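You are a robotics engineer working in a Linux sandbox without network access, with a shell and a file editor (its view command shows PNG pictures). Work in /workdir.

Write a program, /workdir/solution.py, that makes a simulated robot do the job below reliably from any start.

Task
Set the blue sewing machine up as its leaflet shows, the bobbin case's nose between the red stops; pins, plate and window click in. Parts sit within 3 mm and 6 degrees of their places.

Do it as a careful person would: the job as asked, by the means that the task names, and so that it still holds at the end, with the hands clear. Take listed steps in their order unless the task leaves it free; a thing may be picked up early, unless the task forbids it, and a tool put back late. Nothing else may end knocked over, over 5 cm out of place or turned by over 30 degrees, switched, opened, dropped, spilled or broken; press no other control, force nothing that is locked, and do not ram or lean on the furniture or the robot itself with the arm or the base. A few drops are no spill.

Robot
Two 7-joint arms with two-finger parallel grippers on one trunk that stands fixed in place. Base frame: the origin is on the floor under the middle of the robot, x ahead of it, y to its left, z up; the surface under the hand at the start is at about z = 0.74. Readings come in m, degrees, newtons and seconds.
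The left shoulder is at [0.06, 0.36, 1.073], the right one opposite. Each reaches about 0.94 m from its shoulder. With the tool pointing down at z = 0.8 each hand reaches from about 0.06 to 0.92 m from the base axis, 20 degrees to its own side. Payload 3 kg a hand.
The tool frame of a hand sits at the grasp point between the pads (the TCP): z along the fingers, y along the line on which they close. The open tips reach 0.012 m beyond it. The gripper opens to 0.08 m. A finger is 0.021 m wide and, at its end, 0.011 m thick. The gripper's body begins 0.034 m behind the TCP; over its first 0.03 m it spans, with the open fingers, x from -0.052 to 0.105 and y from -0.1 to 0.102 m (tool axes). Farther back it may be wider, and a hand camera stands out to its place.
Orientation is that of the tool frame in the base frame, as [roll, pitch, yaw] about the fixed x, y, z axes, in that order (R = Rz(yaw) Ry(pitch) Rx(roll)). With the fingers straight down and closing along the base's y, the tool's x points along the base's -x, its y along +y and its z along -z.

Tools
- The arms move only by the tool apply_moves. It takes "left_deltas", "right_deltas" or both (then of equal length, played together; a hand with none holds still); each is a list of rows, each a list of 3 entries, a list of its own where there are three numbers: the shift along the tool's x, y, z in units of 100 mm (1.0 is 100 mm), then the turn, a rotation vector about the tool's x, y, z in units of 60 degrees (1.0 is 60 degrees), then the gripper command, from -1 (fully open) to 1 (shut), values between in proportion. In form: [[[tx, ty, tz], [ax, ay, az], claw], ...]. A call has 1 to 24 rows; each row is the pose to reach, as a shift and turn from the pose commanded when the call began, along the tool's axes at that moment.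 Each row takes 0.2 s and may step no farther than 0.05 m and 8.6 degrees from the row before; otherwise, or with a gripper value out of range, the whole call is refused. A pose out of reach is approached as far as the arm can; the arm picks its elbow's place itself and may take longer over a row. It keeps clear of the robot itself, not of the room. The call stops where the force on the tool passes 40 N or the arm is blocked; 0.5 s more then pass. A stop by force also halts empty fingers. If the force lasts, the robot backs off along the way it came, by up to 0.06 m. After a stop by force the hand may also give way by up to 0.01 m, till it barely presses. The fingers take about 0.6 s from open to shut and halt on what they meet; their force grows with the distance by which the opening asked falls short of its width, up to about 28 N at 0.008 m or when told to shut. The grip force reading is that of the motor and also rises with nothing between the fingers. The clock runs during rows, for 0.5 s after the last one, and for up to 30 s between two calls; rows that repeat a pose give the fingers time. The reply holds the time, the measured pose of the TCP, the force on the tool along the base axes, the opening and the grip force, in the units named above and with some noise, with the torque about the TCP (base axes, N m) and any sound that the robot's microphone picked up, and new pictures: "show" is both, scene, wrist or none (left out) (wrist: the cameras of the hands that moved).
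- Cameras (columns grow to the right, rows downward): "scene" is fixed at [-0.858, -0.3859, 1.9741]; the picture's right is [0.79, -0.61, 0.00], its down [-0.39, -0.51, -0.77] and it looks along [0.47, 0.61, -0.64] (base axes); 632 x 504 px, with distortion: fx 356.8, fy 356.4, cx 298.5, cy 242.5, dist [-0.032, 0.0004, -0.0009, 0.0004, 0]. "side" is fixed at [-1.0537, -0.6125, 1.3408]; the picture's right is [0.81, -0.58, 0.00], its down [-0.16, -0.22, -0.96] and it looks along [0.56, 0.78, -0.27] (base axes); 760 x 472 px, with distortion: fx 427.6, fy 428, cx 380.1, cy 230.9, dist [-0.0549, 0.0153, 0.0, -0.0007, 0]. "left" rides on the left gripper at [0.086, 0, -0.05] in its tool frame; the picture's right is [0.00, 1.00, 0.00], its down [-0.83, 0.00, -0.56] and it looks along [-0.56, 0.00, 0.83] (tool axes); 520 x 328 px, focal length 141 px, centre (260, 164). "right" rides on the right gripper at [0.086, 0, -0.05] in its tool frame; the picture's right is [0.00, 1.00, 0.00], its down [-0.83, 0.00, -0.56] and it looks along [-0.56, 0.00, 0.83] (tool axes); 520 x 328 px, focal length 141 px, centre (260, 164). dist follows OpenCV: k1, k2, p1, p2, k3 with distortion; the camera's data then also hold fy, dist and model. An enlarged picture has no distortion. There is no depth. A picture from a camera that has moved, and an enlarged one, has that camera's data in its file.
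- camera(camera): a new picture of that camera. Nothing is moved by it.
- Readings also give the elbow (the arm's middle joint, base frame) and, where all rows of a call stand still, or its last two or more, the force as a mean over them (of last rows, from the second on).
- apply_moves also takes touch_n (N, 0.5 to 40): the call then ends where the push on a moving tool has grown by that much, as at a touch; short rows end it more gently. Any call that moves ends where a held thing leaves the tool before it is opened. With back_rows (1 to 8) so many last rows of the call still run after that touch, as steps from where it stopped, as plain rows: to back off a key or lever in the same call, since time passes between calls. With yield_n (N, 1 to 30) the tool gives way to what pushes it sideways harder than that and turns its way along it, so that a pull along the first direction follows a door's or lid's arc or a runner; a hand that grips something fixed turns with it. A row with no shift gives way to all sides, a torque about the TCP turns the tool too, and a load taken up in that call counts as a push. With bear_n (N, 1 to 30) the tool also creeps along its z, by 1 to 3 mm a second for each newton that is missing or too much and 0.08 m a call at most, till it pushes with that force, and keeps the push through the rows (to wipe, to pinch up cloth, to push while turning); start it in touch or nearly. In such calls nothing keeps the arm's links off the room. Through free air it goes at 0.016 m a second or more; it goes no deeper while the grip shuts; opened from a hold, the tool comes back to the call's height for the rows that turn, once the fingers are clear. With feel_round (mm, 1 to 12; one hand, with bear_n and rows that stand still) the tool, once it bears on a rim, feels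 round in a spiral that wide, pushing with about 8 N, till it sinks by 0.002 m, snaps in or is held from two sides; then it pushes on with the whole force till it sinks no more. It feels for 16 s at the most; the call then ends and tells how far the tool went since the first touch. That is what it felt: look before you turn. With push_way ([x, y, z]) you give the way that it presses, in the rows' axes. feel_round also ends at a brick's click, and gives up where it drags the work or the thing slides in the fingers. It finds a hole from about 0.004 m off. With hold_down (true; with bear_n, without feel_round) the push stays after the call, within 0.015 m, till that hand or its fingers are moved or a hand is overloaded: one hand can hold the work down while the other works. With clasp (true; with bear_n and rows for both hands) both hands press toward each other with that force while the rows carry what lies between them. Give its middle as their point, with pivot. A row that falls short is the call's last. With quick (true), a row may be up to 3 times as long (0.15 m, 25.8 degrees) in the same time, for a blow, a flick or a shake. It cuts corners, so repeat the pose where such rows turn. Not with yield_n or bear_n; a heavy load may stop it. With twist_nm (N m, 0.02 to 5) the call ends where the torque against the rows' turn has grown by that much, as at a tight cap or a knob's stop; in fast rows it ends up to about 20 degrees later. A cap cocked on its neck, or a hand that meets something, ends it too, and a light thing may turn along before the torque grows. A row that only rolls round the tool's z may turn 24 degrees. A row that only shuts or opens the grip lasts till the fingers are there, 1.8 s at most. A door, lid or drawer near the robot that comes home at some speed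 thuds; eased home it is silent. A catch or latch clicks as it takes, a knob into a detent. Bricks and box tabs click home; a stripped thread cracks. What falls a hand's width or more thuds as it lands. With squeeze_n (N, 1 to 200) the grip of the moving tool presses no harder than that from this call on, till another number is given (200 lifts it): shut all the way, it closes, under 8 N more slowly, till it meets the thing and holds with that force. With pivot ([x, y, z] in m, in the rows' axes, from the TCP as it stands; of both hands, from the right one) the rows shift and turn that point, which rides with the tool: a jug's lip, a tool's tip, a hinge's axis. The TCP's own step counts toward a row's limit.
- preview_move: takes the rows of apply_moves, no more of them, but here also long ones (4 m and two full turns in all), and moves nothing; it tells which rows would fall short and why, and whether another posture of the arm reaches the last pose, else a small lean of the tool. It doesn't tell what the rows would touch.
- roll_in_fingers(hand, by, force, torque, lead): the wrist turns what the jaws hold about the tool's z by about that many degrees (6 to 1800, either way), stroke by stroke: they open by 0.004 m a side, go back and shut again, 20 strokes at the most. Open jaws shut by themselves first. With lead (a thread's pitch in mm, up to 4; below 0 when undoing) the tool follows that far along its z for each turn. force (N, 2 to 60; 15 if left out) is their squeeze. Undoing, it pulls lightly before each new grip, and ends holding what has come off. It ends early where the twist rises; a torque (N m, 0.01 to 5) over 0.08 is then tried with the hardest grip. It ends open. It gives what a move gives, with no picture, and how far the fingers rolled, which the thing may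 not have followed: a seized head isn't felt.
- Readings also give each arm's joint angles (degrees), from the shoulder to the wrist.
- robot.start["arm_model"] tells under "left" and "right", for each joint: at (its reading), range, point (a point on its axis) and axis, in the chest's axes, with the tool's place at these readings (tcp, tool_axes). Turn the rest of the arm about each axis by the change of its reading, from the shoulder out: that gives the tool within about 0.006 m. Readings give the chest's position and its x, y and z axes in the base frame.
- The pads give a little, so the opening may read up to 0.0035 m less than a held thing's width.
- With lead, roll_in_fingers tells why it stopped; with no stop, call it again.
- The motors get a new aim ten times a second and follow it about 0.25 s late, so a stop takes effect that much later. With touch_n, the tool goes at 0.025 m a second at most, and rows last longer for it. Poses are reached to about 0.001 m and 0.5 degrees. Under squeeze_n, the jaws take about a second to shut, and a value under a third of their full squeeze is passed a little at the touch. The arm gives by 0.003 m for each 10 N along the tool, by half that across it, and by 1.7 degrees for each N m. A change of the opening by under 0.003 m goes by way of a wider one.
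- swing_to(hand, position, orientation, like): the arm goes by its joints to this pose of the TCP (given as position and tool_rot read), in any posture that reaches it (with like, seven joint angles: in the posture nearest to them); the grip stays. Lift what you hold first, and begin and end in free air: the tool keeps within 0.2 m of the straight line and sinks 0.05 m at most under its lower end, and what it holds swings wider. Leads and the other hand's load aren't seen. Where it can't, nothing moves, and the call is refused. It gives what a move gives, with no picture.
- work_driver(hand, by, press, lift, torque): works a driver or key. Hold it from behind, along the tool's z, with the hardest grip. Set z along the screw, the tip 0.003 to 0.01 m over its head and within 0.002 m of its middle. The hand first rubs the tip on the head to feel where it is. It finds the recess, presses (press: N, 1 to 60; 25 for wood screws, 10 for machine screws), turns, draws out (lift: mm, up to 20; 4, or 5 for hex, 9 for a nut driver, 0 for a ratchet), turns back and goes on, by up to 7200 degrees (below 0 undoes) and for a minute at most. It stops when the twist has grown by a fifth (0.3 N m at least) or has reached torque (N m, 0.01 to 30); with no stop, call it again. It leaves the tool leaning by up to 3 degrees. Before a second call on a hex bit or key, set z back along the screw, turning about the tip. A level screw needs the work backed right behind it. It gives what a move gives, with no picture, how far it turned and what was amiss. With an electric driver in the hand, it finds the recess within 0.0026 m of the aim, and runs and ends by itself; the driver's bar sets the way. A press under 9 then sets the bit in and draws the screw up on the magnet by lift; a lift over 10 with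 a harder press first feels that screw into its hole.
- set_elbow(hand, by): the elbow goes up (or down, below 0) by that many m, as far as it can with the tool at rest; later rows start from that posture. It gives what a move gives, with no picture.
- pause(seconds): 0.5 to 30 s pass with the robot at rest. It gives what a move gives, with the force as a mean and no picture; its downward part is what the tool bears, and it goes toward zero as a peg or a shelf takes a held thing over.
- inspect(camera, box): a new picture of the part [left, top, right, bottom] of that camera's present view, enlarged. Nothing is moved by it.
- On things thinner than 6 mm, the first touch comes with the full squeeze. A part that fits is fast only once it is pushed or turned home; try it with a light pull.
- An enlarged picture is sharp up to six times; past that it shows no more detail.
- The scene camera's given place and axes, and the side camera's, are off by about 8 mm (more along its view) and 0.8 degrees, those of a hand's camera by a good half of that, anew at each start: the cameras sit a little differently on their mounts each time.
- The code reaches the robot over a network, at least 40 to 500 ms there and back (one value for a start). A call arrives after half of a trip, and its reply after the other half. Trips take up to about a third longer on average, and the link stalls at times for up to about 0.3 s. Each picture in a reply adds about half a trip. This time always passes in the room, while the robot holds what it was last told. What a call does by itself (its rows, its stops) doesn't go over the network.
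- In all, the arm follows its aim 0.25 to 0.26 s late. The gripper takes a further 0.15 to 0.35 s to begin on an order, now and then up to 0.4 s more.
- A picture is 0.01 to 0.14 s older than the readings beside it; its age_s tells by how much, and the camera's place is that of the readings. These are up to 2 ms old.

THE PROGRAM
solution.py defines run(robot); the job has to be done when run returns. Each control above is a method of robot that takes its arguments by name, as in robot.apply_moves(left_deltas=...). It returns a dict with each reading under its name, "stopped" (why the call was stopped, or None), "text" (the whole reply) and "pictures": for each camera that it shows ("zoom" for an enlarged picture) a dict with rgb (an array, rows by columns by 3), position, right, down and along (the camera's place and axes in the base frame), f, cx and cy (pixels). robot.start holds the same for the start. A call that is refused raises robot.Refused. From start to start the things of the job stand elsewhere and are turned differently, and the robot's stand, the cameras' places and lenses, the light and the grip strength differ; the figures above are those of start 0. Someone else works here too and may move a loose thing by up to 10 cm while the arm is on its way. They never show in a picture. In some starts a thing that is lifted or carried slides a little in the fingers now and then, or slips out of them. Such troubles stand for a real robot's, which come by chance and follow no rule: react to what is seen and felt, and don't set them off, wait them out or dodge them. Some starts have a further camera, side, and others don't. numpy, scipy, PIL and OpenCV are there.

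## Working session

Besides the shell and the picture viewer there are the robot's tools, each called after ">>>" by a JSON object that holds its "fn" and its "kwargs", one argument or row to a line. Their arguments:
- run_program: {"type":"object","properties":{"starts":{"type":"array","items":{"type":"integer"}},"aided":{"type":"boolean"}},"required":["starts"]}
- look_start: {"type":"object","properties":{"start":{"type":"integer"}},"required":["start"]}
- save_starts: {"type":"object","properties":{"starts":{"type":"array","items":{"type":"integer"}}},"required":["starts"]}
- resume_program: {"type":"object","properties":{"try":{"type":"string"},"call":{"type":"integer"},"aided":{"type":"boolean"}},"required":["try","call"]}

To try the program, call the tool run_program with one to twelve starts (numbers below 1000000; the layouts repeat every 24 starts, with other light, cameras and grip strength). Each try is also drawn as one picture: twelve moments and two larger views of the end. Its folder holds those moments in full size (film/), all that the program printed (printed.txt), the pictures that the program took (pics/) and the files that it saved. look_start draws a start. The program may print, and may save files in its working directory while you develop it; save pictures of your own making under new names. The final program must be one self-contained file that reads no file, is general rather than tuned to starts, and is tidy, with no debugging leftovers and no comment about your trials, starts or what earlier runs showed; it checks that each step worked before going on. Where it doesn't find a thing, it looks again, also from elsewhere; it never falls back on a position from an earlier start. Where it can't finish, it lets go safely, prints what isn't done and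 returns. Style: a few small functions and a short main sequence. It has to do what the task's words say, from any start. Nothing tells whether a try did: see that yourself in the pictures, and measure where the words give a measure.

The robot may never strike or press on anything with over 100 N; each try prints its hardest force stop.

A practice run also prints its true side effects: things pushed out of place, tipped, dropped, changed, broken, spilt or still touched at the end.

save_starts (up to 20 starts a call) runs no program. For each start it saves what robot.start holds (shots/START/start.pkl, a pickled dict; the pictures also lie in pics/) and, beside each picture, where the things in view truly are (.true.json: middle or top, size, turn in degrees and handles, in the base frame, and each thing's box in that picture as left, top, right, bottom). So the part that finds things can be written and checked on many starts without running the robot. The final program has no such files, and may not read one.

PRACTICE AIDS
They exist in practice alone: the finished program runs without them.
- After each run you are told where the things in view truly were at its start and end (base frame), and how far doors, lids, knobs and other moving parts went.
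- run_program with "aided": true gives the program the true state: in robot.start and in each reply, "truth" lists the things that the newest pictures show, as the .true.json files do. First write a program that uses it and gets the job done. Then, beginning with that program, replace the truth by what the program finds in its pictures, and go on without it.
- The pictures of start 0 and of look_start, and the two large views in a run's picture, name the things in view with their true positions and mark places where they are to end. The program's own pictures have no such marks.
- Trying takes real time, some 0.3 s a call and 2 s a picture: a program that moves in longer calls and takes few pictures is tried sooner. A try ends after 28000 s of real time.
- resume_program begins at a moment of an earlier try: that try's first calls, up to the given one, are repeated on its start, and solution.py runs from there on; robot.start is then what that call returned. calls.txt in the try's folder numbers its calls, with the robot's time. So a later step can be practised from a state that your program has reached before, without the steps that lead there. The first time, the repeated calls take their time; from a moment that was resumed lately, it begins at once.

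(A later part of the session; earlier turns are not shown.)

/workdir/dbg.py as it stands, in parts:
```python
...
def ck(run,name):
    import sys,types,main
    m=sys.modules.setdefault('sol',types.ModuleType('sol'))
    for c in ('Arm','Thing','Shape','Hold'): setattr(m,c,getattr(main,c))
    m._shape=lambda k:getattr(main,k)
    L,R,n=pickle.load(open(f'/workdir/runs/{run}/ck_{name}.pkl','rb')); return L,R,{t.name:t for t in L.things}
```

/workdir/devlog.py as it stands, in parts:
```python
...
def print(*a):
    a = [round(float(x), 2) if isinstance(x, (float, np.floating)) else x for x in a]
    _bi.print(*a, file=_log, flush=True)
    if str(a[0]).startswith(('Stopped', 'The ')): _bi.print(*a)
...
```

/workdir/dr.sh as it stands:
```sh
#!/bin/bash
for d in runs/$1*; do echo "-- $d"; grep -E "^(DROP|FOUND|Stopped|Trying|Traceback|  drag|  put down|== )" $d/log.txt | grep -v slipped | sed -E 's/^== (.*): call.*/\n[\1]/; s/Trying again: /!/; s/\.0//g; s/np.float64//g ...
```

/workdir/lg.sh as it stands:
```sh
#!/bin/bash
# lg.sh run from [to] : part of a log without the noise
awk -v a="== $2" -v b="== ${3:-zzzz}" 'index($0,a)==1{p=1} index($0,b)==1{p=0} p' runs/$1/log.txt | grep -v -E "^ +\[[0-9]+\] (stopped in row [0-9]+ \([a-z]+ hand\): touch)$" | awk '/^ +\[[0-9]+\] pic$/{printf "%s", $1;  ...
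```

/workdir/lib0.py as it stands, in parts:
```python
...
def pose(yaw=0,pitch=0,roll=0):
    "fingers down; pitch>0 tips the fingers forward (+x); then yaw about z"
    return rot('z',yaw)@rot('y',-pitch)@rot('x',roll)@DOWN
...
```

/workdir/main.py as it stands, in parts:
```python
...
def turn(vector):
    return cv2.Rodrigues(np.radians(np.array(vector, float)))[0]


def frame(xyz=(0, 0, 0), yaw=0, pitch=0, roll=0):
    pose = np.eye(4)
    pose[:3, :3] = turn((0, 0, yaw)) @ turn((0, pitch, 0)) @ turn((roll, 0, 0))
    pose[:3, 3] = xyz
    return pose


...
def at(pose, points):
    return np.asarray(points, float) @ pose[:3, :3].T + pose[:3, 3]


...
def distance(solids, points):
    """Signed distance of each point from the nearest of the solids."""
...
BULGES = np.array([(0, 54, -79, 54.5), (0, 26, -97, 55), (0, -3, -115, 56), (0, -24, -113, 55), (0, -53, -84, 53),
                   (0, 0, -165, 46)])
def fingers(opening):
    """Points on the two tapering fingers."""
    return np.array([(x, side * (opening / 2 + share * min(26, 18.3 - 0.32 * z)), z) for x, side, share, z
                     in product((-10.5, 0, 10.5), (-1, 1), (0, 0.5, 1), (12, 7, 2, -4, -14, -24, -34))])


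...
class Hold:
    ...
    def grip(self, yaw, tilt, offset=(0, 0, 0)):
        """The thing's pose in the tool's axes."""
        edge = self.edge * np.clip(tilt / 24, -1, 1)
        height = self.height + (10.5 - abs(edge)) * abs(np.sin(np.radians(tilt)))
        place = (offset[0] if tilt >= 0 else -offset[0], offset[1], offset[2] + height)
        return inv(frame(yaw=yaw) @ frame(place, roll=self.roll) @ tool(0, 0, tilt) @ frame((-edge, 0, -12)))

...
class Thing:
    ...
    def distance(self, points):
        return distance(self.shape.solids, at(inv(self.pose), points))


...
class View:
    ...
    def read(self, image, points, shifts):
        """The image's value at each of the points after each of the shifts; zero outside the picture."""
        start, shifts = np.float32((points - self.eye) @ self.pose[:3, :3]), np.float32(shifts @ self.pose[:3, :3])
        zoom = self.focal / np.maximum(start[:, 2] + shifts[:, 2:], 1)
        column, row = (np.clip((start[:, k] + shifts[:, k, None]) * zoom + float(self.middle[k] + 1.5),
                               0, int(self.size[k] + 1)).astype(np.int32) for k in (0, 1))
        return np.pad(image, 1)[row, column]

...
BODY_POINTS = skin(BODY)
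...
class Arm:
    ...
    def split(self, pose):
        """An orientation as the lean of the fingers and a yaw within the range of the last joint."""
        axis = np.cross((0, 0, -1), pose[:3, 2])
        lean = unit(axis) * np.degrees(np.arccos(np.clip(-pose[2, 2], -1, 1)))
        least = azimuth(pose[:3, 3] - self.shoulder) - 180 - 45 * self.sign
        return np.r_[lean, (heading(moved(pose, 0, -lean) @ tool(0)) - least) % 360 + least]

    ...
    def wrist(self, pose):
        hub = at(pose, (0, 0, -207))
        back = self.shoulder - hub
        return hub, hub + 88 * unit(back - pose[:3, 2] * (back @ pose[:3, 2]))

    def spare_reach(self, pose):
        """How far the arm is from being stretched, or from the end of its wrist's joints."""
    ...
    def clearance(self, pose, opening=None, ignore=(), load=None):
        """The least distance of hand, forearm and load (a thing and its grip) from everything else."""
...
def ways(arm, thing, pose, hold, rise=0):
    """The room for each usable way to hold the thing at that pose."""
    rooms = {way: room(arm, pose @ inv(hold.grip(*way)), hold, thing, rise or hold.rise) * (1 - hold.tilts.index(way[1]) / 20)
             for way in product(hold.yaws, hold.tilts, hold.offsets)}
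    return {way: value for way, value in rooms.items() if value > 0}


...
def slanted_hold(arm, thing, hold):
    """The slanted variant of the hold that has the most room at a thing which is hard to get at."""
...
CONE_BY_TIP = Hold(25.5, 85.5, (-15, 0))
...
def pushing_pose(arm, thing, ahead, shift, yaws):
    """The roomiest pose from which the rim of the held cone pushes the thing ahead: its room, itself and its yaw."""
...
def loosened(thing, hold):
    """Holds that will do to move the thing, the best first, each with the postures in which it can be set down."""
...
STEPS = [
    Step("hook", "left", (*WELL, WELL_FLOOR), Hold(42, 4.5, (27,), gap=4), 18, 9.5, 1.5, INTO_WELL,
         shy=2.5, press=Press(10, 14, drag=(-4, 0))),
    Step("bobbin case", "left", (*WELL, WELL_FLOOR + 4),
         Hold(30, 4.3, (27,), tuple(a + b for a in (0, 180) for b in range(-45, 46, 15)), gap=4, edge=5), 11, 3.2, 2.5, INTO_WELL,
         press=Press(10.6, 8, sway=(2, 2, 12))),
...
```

View /workdir/runs/066_start190/film.png

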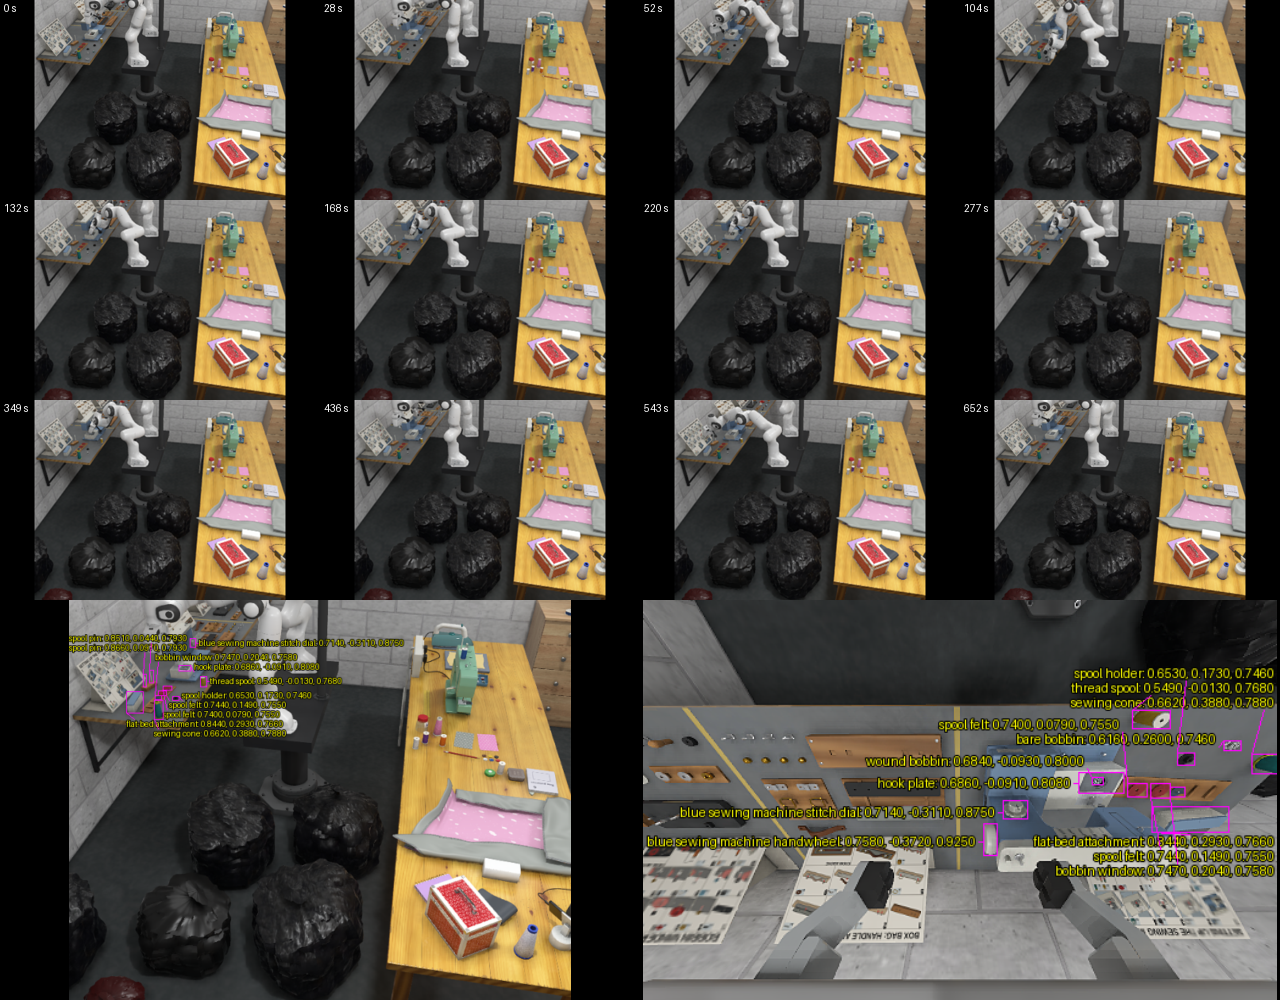

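```bash
cd /workdir && python3 ov.py 066_190:142:plate 066_190:151 066_190:181:plate 066_190:186:plate 066_190:212:plate 066_190:224 066_190:353 066_191:$(grep -A8 "== plate" runs/066_start191/log.txt | grep pic | sed -n 2p | tr -dc 0-9); python3 - <<'E'
import cv2
im=cv2.imread('/workdir/v/a.png'); cv2.imwrite('/workdir/v/a.png',cv2.resize(im,None,fx=1.25,fy=1.25,interpolation=cv2.INTER_CUBIC))
E
for d in runs/06[0356]*; do echo -n "$d "; ./sm.sh ${d#runs/} | grep "^plate" | cut -c14-200; done
```

```text
runs/060_start145  m(-1,0.2,0;0.1;0.97) !!the plate slipped out of the fingers. s0.67[ 6. 90. 21.] m(0,0.4,0;-0;0.99) m(-0.3,-0.3,0;-0.2;0.98) !!the fingers missed the plate. splate 0.97[-117. 301. 2.] m(0
runs/060_start146  m(-0.8,-0.3,0;-0.2;0.96) h(0.2>0.2;0,0,0) L(-0.9,-0.1,4.6) SNAP P(-0.4) 
runs/060_start150  m(0.7,-0.4,0;-1.2;0.96) h(0.1>0.1;0,0,0) L(-0.8,0.1,6) P(1.9) SNAP P(-0.3) 
runs/060_start158  m(-0.2,0.1,0;-0.1;0.96) h(0.7>0.7;0,0,0) L(-0.1,-0.5,4.5) SNAP P(-0.5) 
runs/063_start148  m(0,-0.3,0;-0.1;0.94) h(0.2>0.2;0,0,0) L(0,0.2,4.3) SNAP P(-0.5) 
runs/063_start155 runs/063_start156 runs/063_start157  m(0.3,0.1,0;-0.3;0.96) h(0.2>0.2;0,0,0) L(0.5,-0.1,5.3) SNAP P(-0.4) 
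runs/063_start162  m(-0.1,-0.3,0;0.1;0.98) h(0.7>0.7;0,0,0) L(-0.8,-0,5.2) SNAP P(-0.5) 
runs/065_start168  m(0.6,-0.3,0;-0.1;0.97) h(0.2>0.2;0,0,0) L(-0.5,0.5,5.1) SNAP P(-0.6) 
runs/065_start171  m(-1.7,-0.4,0;0.8;0.98) h(0.3>0.3;0,0,0) L(0.2,-0.7,4.8) SNAP P(-0.3) 
runs/065_start173  m(-0.2,0.3,0;-1.1;0.97) h(0.3>0.3;0,0,0) L(-0.4,-0.2,4.8) SNAP P(-0.3) 
runs/065_start175  m(-1.6,-0.2,0;0.9;0.96) h(0.3>0.3;0,0,0) L(-0.1,-0.4,6.1) SNAP P(-0.4) 
runs/065_start176  m(0,0.9,0;0;0.97) h(0.6>0.6;0,0,0) L(-0.3,-0.4,6) SNAP P(-0.4) 
runs/065_start177  m(0.5,-0.1,0;0.1;0.97) h(0.6>0.6;0,0,0) L(1.1,0.6,5) L(-0.5,0.1,5.8) SNAP P(-0.4) 
runs/066_start178  m(-0.7,-0.1,0;1;0.88) h(0.3>0.8;0.4,0.6,1.1) PUT m(-0.7,-1.7,0;0.1;0.97) h(0.3>0.3;0,0,0) L(-0.6,-0.9,4.5) L(-0.2,-0.1,5.2) SNAP P(0.6) 
runs/066_start179  m(-0.4,-0.7,0;0.3;0.95) h(0.5>0.5;0,0,0) L(-0.3,1,5.1) L(0.2,0.1,5.7) SNAP P(-0.6) 
runs/066_start180  m(-0.4,-0.2,0;0.1;0.97) h(0.6>0.6;0,0,0) L(0.2,-0.2,4.9) SNAP P(-0.5) 
runs/066_start181  m(0.5,0.1,0;0;0.96) h(0.6>0.6;0,0,0) L(0.2,-0.1,5.6) SNAP P(-0.3) 
runs/066_start182  m(0.8,1.1,0;-0.5;0.95) h(0.4>0.4;0,0,0) L(0.5,0.5,4.6) SNAP P(-0.4) 
runs/066_start183  m(0.3,-0.1,0;0.2;0.97) h(0.7>0.7;0,0,0) PUT m(0.2,1.2,0;0.1;0.97) h(0.8>0.8;0,0,0) L(-0.1,-0.7,4.7) SNAP P(-0.7) 
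runs/066_start184  m(-0.1,-0.2,0;-0;0.96) h(0.6>0.6;0,0,0) L(0.2,0.3,5.1) SNAP P(-0.4) 
runs/066_start187  m(0.1,1,0;-0;0.96) h(0.5>0.5;0,0,0) L(0.3,0.4,4.9) SNAP P(-0.6) 
runs/066_start188  m(-0.5,0.7,0;0.2;0.96) h(0.6>0.7;-0,-0.9,0.4) PUT m(-0.7,-0,0;-0.2;0.97) h(0.4>0.4;0,0,0) L(-0.1,-0.7,4.1) SNAP P(-0.4) 
runs/066_start190  m(0.5,-0.7,0;-0.2;0.96) h(0.1>0.1;0,0,0) L(-0.6,1,7.3) L(0.1,1.9,4.8) P(1.9) P(1.9) P(1.2) P(0.2) !!the plate is not home. m(-0.3,3.5,0;0.2;0.65) !!neither hand can get at the plate. m(-
runs/066_start191  m(0.7,-0.1,0;-0.1;0.96) h(0.3>0.3;0,0,0) L(2,0.9,5.3) L(-0.7,-0.6,5.5) SNAP P(-0.4) 
```

View /workdir/v/a.png

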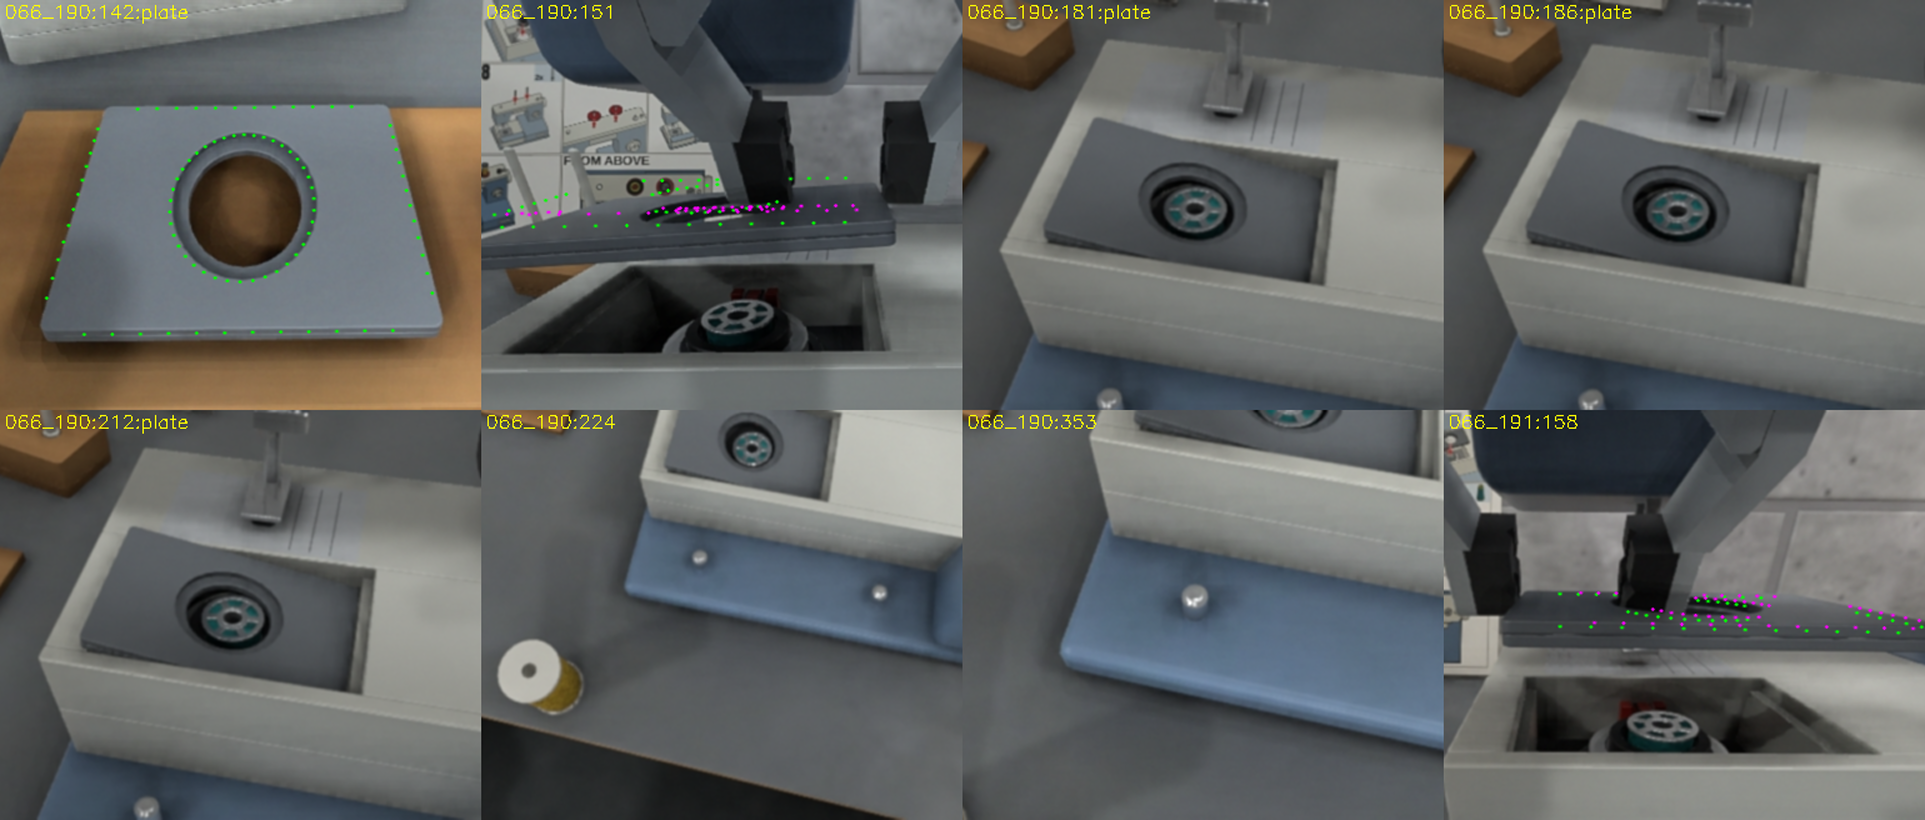

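```bash
cd /workdir && python3 - <<'E'
import re,glob,collections
D=collections.defaultdict(list)
for d in sorted(glob.glob('runs/0[456]*')):
    try: t=open(d+'/log.txt').read()
    except: continue
    for part in re.split(r'^== ',t,flags=re.M)[1:]:
        name=part.split(':')[0]; w=None
        for l in part.split('\n'):
            if l.startswith('  width'): w=float(l.split()[1])
            if l.startswith('  held') and w: D[name].append((round(float(l.split()[1])-w,1),w,d[5:8]+'_'+d.split('start')[1]))
for k,v in D.items():
    print(k,len(v),'w',min(x[1] for x in v),max(x[1] for x in v),' '.join(f'{a}({w},{r})' for a,w,r in sorted(v) if abs(a)>0.95)[:420])
print(sorted(x[1] for x in D['plate']))
E
```

```text
hook 62 w 39.4 41.5 
bobbin case 97 w 27.7 29.4 
wound bobbin 57 w 17.7 19.6 
plate 59 w 22.3 26.4 -4.1(26.3,040_32) -3.9(26.2,060_150) -3.6(25.8,057_5) -3.5(25.7,065_175) -3.4(25.7,066_190) -3.4(25.9,046_54) -3.2(25.8,047_28)
window 51 w 20.4 21.2 
attachment 55 w 41.1 50.0 -3.4(50.0,060_150) -3.1(46.7,066_191) -2.7(47.3,046_54) -2.6(46.3,055_119)
right pin 88 w 3.9 5.3 
left pin 94 w 3.8 26.3 
left felt 70 w 43.3 45.3 -1.4(45.3,042_32)
right felt 63 w 43.4 45.1 -1.0(44.4,065_173)
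spool 53 w 26.0 28.4 -1.9(27.9,046_54) -1.1(28.1,060_145)
cone 55 w 26.6 33.6 
bare bobbin 38 w 17.8 19.7 
spool holder 40 w 13.6 15.2 
push 46 w 25.6 27.2 
clear 2 w 26.7 26.9 
0bare bobbin 2 w 17.9 18.6 
1wound bobbin 5 w 17.8 27.0 
2spool 5 w 25.6 28.1 
3cone 4 w 27.1 32.8 
5wound bobbin 3 w 18.5 19.1 
6spool 5 w 26.2 27.9 
7cone 2 w 26.8 33.0 
[22.3, 22.4, 22.4, 25.5, 25.5, 25.5, 25.5, 25.5, 25.5, 25.6, 25.6, 25.6, 25.7, 25.7, 25.7, 25.7, 25.7, 25.8, 25.8, 25.8, 25.8, 25.8, 25.8, 25.8, 25.8, 25.8, 25.8, 25.9, 25.9, 25.9, 25.9, 25.9, 25.9, 25.9, 25.9, 25.9, 25.9, 25.9, 25.9, 25.9, 25.9, 25.9, 25.9, 26.0, 26.0, 26.0, 26.1, 26.1, 26.1, 26.1, 26.1, 26.1, 26.2, 26.2, 26.2, 26.3, 26.3, 26.3, 26.4]
```

```bash
cd /workdir && sed -n '/^== spool:/,$p' runs/066_start180/log.txt | sed 's/np.float64//g' | cut -c1-210; for r in 048_start60 050_start84 053_start108 058_start132 049_start28 058_start100; do echo "-- $r"; W=120 ./lg.sh $r push "right pin" | grep -E "shove|measure spool|leant" | tail -5;  W=260 ./lg.sh $r "spool:" "cone" | sed 's/np.float64//g' | grep -E "way|Try|spot" | sed -E 's/([0-9]\.[0-9])[0-9]+/\1/g' | cut -c1-120| head -4; done; tail -12 runs/066_start180/calls.txt
```

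```text
== spool: call 468, clock 945, cpu 301
  left way (272, (45.24120516090791), ((1.0107489602031412), (0.5712856721959785), (0.0))) 0.6 (272, (45.24120516090791), ((1.0107489602031412), (0.5712856721959785), (0.0))) 12.0
   [473] pic
  measure spool [0.36 0.2  0.  ] 0.0 0.97
   [477] stopped in row 2 (left hand): touch
Trying again: the fingers met something above the spool.
   [483] pic
spot spool 0.93[118. 162.  28.] 0.89[120. 161.  28.] 0.41[110. 149.  14.]L
   [486] pic
  measure spool [-0.2   0.24  0.  ] 0.0 0.86
  left way (270, (43.67982839557997), ((0.9421863746505255), (0.5666381516397063), (0.0))) 1.4 (270, (43.67982839557997), ((0.9421863746505255), (0.5666381516397063), (0.0))) 12.0
   [491] pic
  measure spool [-0.62 -0.61  0.  ] 0.0 0.97
   [494] stopped in row 4 (left hand): touch
Trying again: the left hand was stopped: stopped in row 4 (left hand): the force on the tool changed by as much as was asked; the commanded pose now lies on the row's line, as far along as the tool got.
   [495] stopped in row 3 (left hand): touch
   [496] stopped in row 3 (left hand): touch
   [497] stopped in row 2 (left hand): touch
   [498] stopped in row 3 (left hand): touch
   [499] stopped in row 2 (left hand): touch
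   [501] stopped in row 1 (left hand): touch
Stopped: the left hand was stopped: stopped in row 1 (left hand): the force on the tool changed by as much as was asked; the commanded pose now lies on the row's line, as far along as the tool got. Not fitted: 
   [502] stopped in row 2 (left hand): touch
   [503] stopped in row 2 (left hand): touch
   [504] stopped in row 3 (left hand): touch
   [506] stopped in row 1 (left hand): touch
The left hand stays where it is: the left hand was stopped: stopped in row 1 (left hand): the force on the tool changed by as much as was asked; the commanded pose now lies on the row's line, as far along as th
== end: call 506, clock 1039, cpu 340
-- 048_start60
[394]  measure spool 9 9 9 9 0.62
[397]  measure spool 9 9 9 9 0.62
[400]  measure spool 9 9 9 9 0.62
[406]  measure spool 9 9 9 9 0.62
[453]  measure spool 9 9 9 9 0.62
-- 050_start84
-- 053_start108
  shove 3.69 [180.19 -15.45  -2.39]
  shove -1.31 [179.31 -21.84  -1.8 ]
   [461] the right wrist leant on something, up to 39 N / stopped in row 2 (right hand): the arm was blocked (hand on so
   [463] the right wrist leant on something, up to 6 N
[500]  measure spool [-1.65  0.69  0.  ] 0.0 0.96
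Trying again: neither hand can get at the spool.
[665]spot spool
[668]spot spool 0.5[137. 143.  28.]
Trying again: neither hand can get at the spool.
-- 058_start132
[326]  measure spool [-1.49  0.34  0.  ] 0.0 0.86
  shove 1.31 [178.26 -24.8    4.42  46.97]
  shove -3.66 [180.95 -28.24   5.14  49.59]
  shove -1.16 [179.16 -27.42   4.7   49.8 ]
  shove -0.05 [184.06 -26.18   4.77  49.87]
  left way (270, (43.6), ((0.9), (0.5), (0.0))) 2.1 (270, (43.6), ((0.9), (0.5), (0.0))) 12.0
-- 049_start28
-- 058_start100
495 1027.7 s apply_moves
496 1029.0 s apply_moves
497 1030.1 s apply_moves
498 1031.3 s apply_moves
499 1032.4 s apply_moves
500 1032.7 s preview_move
501 1033.9 s apply_moves
502 1034.9 s apply_moves
503 1036.0 s apply_moves
504 1037.2 s apply_moves
505 1037.4 s preview_move
506 1038.6 s apply_moves
```

```bash
cd /workdir && ls runs/066_start180/film; cat > t95.py <<'E'
from ov import *
L,R,T=ck('066_start180','end'); M=T['machine'].pose
print(at(inv(M),L.pose[:3,3]),L.pose[:3,:3],L.joints,L.width,L.spare_reach(L.pose),L.clearance(L.pose))
for t in L.things:
    if t.pose is not None:
        c=L.clearance(L.pose,None,[o for o in L.things if o is not t])
        if c<40: print(t.name,round(c,1),at(inv(M),t.middle))
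hub,wr=L.wrist(L.pose); print('hub',at(inv(M),hub),at(inv(M),wr))
for i,b in enumerate(BULGES): p=at(L.pose,b[:3]); print(i,at(inv(M),p),T['machine'].distance(p)-b[3],T['pin block'].distance(p)-b[3])
p=at(L.pose,BODY_POINTS); d=T['machine'].distance(p); print(BODY_POINTS[d.argmin()],at(inv(M),p[d.argmin()]),d.min())
p=at(L.pose,fingers(L.width)); d=T['machine'].distance(p); print(fingers(L.width)[d.argmin()],at(inv(M),p[d.argmin()]),d.min())
E
python3 t95.py; python3 - <<'E'
import cv2,glob
f=sorted(glob.glob('/workdir/runs/066_start180/film/*'))
print(f[-3:]); im=cv2.imread('/workdir/runs/066_start180/film.png'); print(im.shape)
cv2.imwrite('/workdir/v/a.png',cv2.resize(im[600:],None,fx=1.4,fy=1.4,interpolation=cv2.INTER_CUBIC))
E
```

```text
00_0s.png
01_38s.png
02_60s.png
03_122s.png
04_173s.png
05_247s.png
06_306s.png
07_423s.png
08_564s.png
09_778s.png
10_910s.png
11_1039s.png
[107.02 170.96 109.  ] [[ 0.07  0.99  0.1 ]
 [ 0.73  0.02 -0.69]
 [-0.68  0.12 -0.72]] [-4.8, 81.0, 55.6, 54.6, -18.1, 40.9, -76.8] 38.6 21.327726012203357 -0.36798005604066475
machine -0.4 [  0.  -0. 129.]
spool 37.3 [116.82 161.26  28.1 ]
hub [ 86.04 312.92 258.18] [ -0.11 318.2  241.04]
0 [152.59 225.99 172.66] 36.133214534146916 101.12440188745887
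1 [122.99 237.89 182.14] 25.343521971352985 108.54703415610012
2 [ 92.39 249.78 191.5 ] 27.023184491706203 116.97714748450792
3 [ 71.76 248.07 187.45] 26.113735839982652 118.58327425289187
4 [ 45.93 227.73 162.94] 11.726982113356172 111.62592823413306
5 [ 90.3  284.12 227.91] 71.1940700472998 162.01806349623095
[-52.5 -19.  -44. ] [ 79.83 162.63 174.15] -0.36798005604066475
[-10.5 -19.3  -4. ] [ 86.69 165.75 116.64] 8.961882407523548
['/workdir/runs/066_start180/film/09_778s.png', '/workdir/runs/066_start180/film/10_910s.png', '/workdir/runs/066_start180/film/11_1039s.png']
(1000, 1280, 3)
```

View /workdir/v/a.png

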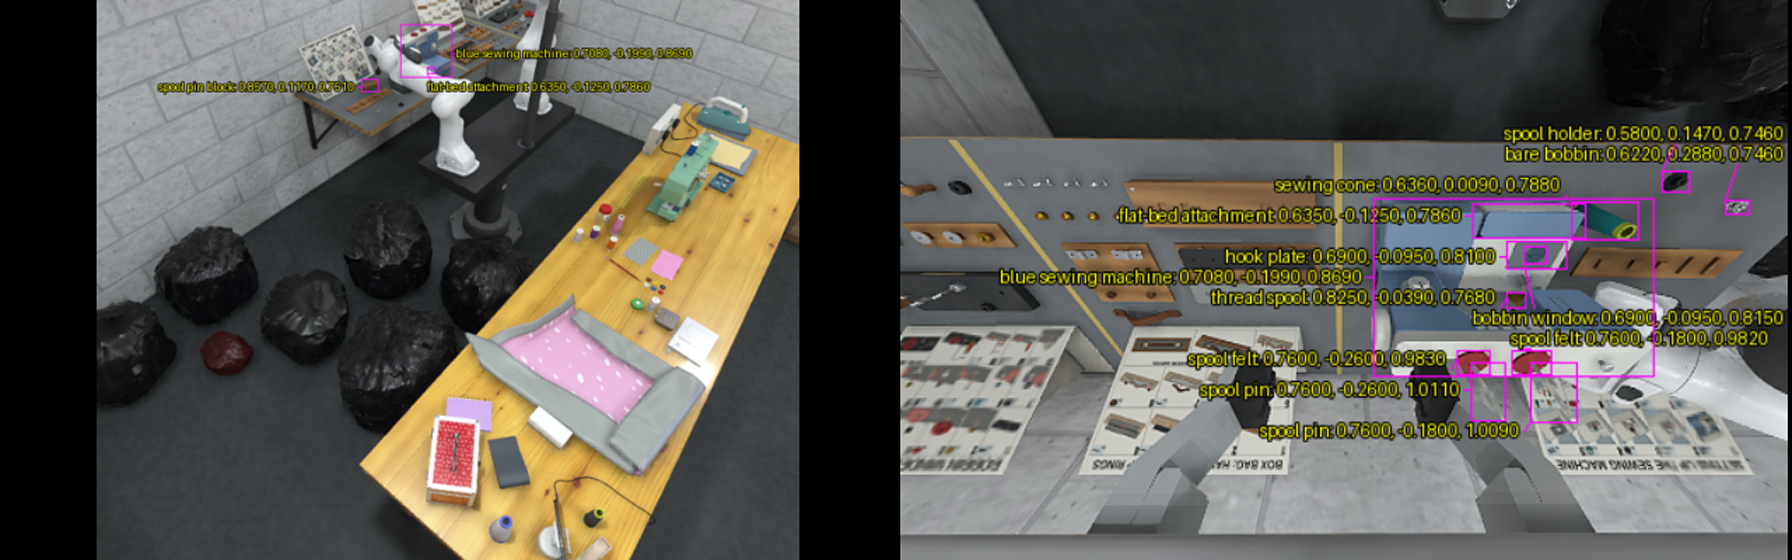

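```bash
cd /workdir && cat > t96.py <<'E'
from ov import *
from multiprocessing import Pool
import time
main.print=lambda *a:None
def one(c):
    L,R,T=ck('066_start180','spool'); M=T['machine'].pose; s=T['spool']; s.pose=M@frame((*c,0))
    hold=STEPS[10].hold; loose=next(loosened(s,hold))[0]; t=time.time()
    h=slanted_hold(L,s,loose); w=ways(L,s,s.pose,h)
    k=max(w,key=w.get) if w else None
    return f'{c} {max(w.values(),default=0):.1f} yaw {h.yaws[0]} tilt {h.tilts[0]:.0f} roll {h.roll:.0f} {time.time()-t:.0f}s'
if __name__=='__main__':
    with Pool(2) as P:
        for r in P.imap(one,list(product((117,128,140,150),(150,162,170,180)))): print(r,flush=True)
E
time python3 t96.py
```

```text
(117, 150) 0.0 yaw 280 tilt 56 roll -1 7s
(117, 162) 2.1 yaw 241 tilt 35 roll 33 9s
(117, 170) 5.2 yaw 245 tilt 35 roll 29 11s
(117, 180) 7.9 yaw 273 tilt 42 roll 14 15s
(128, 150) 0.0 yaw 273 tilt 49 roll 13 6s
(128, 162) 2.4 yaw 248 tilt 36 roll 33 5s
(128, 170) 5.2 yaw 272 tilt 41 roll 14 9s
(128, 180) 7.6 yaw 279 tilt 42 roll 14 14s
(140, 150) 0.0 yaw 252 tilt 33 roll 34 4s
(140, 162) 0.9 yaw 262 tilt 36 roll 26 4s
(140, 170) 4.7 yaw 269 tilt 37 roll 22 6s
(140, 180) 6.5 yaw 274 tilt 37 roll 23 15s
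(150, 150) 0.0 yaw 265 tilt 42 roll 34 4s
(150, 162) 1.7 yaw 267 tilt 37 roll 31 4s
(150, 170) 4.7 yaw 266 tilt 34 roll 31 5s
(150, 180) 6.3 yaw 272 tilt 33 roll 31 7s
real	1m5.265s
user	2m5.481s
sys	0m0.112s
```

```bash
cd /workdir && cat > t97.py <<'E'
from ov import *
from multiprocessing import Pool
import time
main.print=lambda *a:None
def one(c):
    x,y,az=c
    L,R,T=ck('066_start180','push'); M=T['machine'].pose; s=T['spool']; s.pose=M@frame((x,y,0))
    R.held=T['cone']; R.grip=CONE_BY_TIP.grip(0,-15); R.width=26.2
    ahead=turn((0,0,az))@(1,0,0); t=time.time()
    got={}
    old=main.optimum
    def opt(v,b): got['x']=old(v,b); return got['x']
    main.optimum=opt
    g,h,yaw=pushing_pose(R,s,ahead,0,(150,210)); main.optimum=old
    return f"{c} {g:.1f} {got['x'].round()} reach {R.spare_reach(h):.1f} {at(inv(M),h[:3,3]).round()} {time.time()-t:.0f}s"
if __name__=='__main__':
    with Pool(2) as P:
        for r in P.imap(one,[(x,y,az) for y in (162,172) for x in (116,128,140,152) for az in (70,90,115)]): print(r,flush=True)
E
time python3 t97.py
```

```text
(116, 162, 70) -2.4 [181. -19.  25.  48.] reach -0.6 [135.  90. 127.] 14s
(116, 162, 90) 0.3 [179. -26.  15.  50.] reach 0.1 [142.  89. 129.] 13s
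(116, 162, 115) 1.2 [182. -25.   1.  48.] reach 0.5 [150.  96. 130.] 13s
(128, 162, 70) 0.6 [179. -20.  23.  50.] reach 0.3 [143.  89. 130.] 13s
(128, 162, 90) 1.4 [176. -23.  12.  46.] reach 0.5 [149.  92. 129.] 12s
(128, 162, 115) 1.5 [182. -21.  -0.  45.] reach 0.8 [157. 100. 132.] 11s
(140, 162, 70) 1.4 [177. -18.  19.  46.] reach 0.5 [150.  93. 130.] 13s
(140, 162, 90) 1.6 [175. -20.   9.  44.] reach 1.0 [156.  96. 130.] 12s
(140, 162, 115) 1.5 [176. -19.  -3.  46.] reach 0.7 [164. 102. 134.] 9s
(152, 162, 70) 1.6 [177. -16.  15.  45.] reach 0.6 [157.  97. 132.] 12s
(152, 162, 90) 1.8 [182. -16.   6.  43.] reach 1.0 [162. 102. 134.] 10s
(152, 162, 115) 1.6 [176. -13.  -4.  45.] reach 0.6 [170. 108. 137.] 9s
(116, 172, 70) -3.2 [180. -19.  25.  49.] reach -0.9 [135.  99. 128.] 14s
(116, 172, 90) -0.9 [179. -26.  15.  50.] reach -0.3 [142.  99. 128.] 13s
(116, 172, 115) 0.3 [179. -27.   1.  50.] reach 0.5 [149. 103. 131.] 13s
(128, 172, 70) -0.6 [180. -20.  22.  49.] reach -0.2 [142.  99. 129.] 13s
(128, 172, 90) 0.5 [182. -23.  12.  49.] reach 0.4 [149. 101. 131.] 13s
(128, 172, 115) 1.1 [177. -23.  -1.  48.] reach 0.5 [156. 107. 133.] 13s
(140, 172, 70) 0.9 [177. -19.  19.  49.] reach 0.4 [150. 101. 132.] 14s
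(140, 172, 90) 1.3 [175. -22.   9.  47.] reach 0.6 [156. 104. 132.] 14s
(140, 172, 115) 1.3 [174. -19.  -3.  47.] reach 0.8 [163. 110. 135.] 13s
(152, 172, 70) 1.3 [174. -18.  15.  47.] reach 0.9 [156. 105. 133.] 14s
(152, 172, 90) 1.4 [174. -18.   5.  46.] reach 0.5 [162. 108. 134.] 13s
(152, 172, 115) 1.3 [178. -14.  -5.  47.] reach 0.5 [169. 117. 139.] 11s
real	2m30.932s
user	4m59.205s
sys	0m0.091s
```

```bash
cd /workdir && python3 - <<'E'
from ov import *
import re
seen={}
for d in sorted(glob.glob('runs/0[456]*')):
    try: L,R,T=ck(d[5:],'push')
    except Exception: continue
    M=T['machine'].pose; s=at(inv(M),T['spool'].middle); k=int(d.split('start')[1])%24
    if s[0]>100 and s[1]<220:
        t=open(d+'/log.txt').read(); n=t.count('shove')
        try: e=at(inv(M),ck(d[5:],'spool')[2]['spool'].middle)[:2].round()
        except Exception: e=None
        ways_=re.findall(r'way .*?\)\) ([\d.]+) \(',t.split('== spool:')[-1].split('== cone')[0]) if '== spool:' in t else ''
        print(k,d[5:],M[:2,3].round(),s[:2].round(),'block',at(inv(M),T['pin block'].middle)[:2].round(),n,e,ways_[:3])
E
```

```text
4 047_start28 [ 658. -200.] [132. 141.] block [132. 305.] 4 None 
12 047_start60 [ 708. -200.] [149. 106.] block [148. 317.] 2 None 
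18 047_start66 [ 658. -250.] [151. 114.] block [119. 291.] 8 [ 95. 196.] ['5.8', '12.0']
12 048_start60 [ 708. -200.] [149. 106.] block [148. 317.] 6 None 
12 053_start108 [ 708. -200.] [149. 105.] block [149. 316.] 34 [131. 140.] []
1 053_start49 [ 658. -300.] [172. 172.] block [116. 319.] 6 [ 95. 197.] ['6.3', '12.0']
16 055_start112 [ 658. -250.] [160. 161.] block [133. 264.] 6 [ 94. 197.] ['6.6', '6.9']
17 058_start113 [ 658. -300.] [149. 170.] block [137. 303.] 4 [100. 195.] ['7.2', '12.0']
18 058_start114 [ 658. -250.] [153. 112.] block [120. 290.] 8 None 
12 058_start132 [ 708. -200.] [149. 105.] block [149. 317.] 12 [117. 164.] ['2.1']
1 060_start145 [ 658. -300.] [174. 171.] block [117. 318.] 6 [ 94. 195.] ['7.7', '12.0']
4 063_start148 [ 658. -200.] [133. 140.] block [134. 304.] 6 [ 96. 195.] ['6.5', '12.0']
18 063_start162 [ 658. -250.] [151. 115.] block [119. 291.] 8 [ 94. 200.] ['8.1', '12.0']
12 066_start180 [ 708. -200.] [149. 106.] block [150. 317.] 12 [117. 161.] ['0.6', '1.4']
16 066_start184 [ 658. -250.] [162. 160.] block [134. 263.] 6 [ 94. 194.] ['7.8', '12.0']
```

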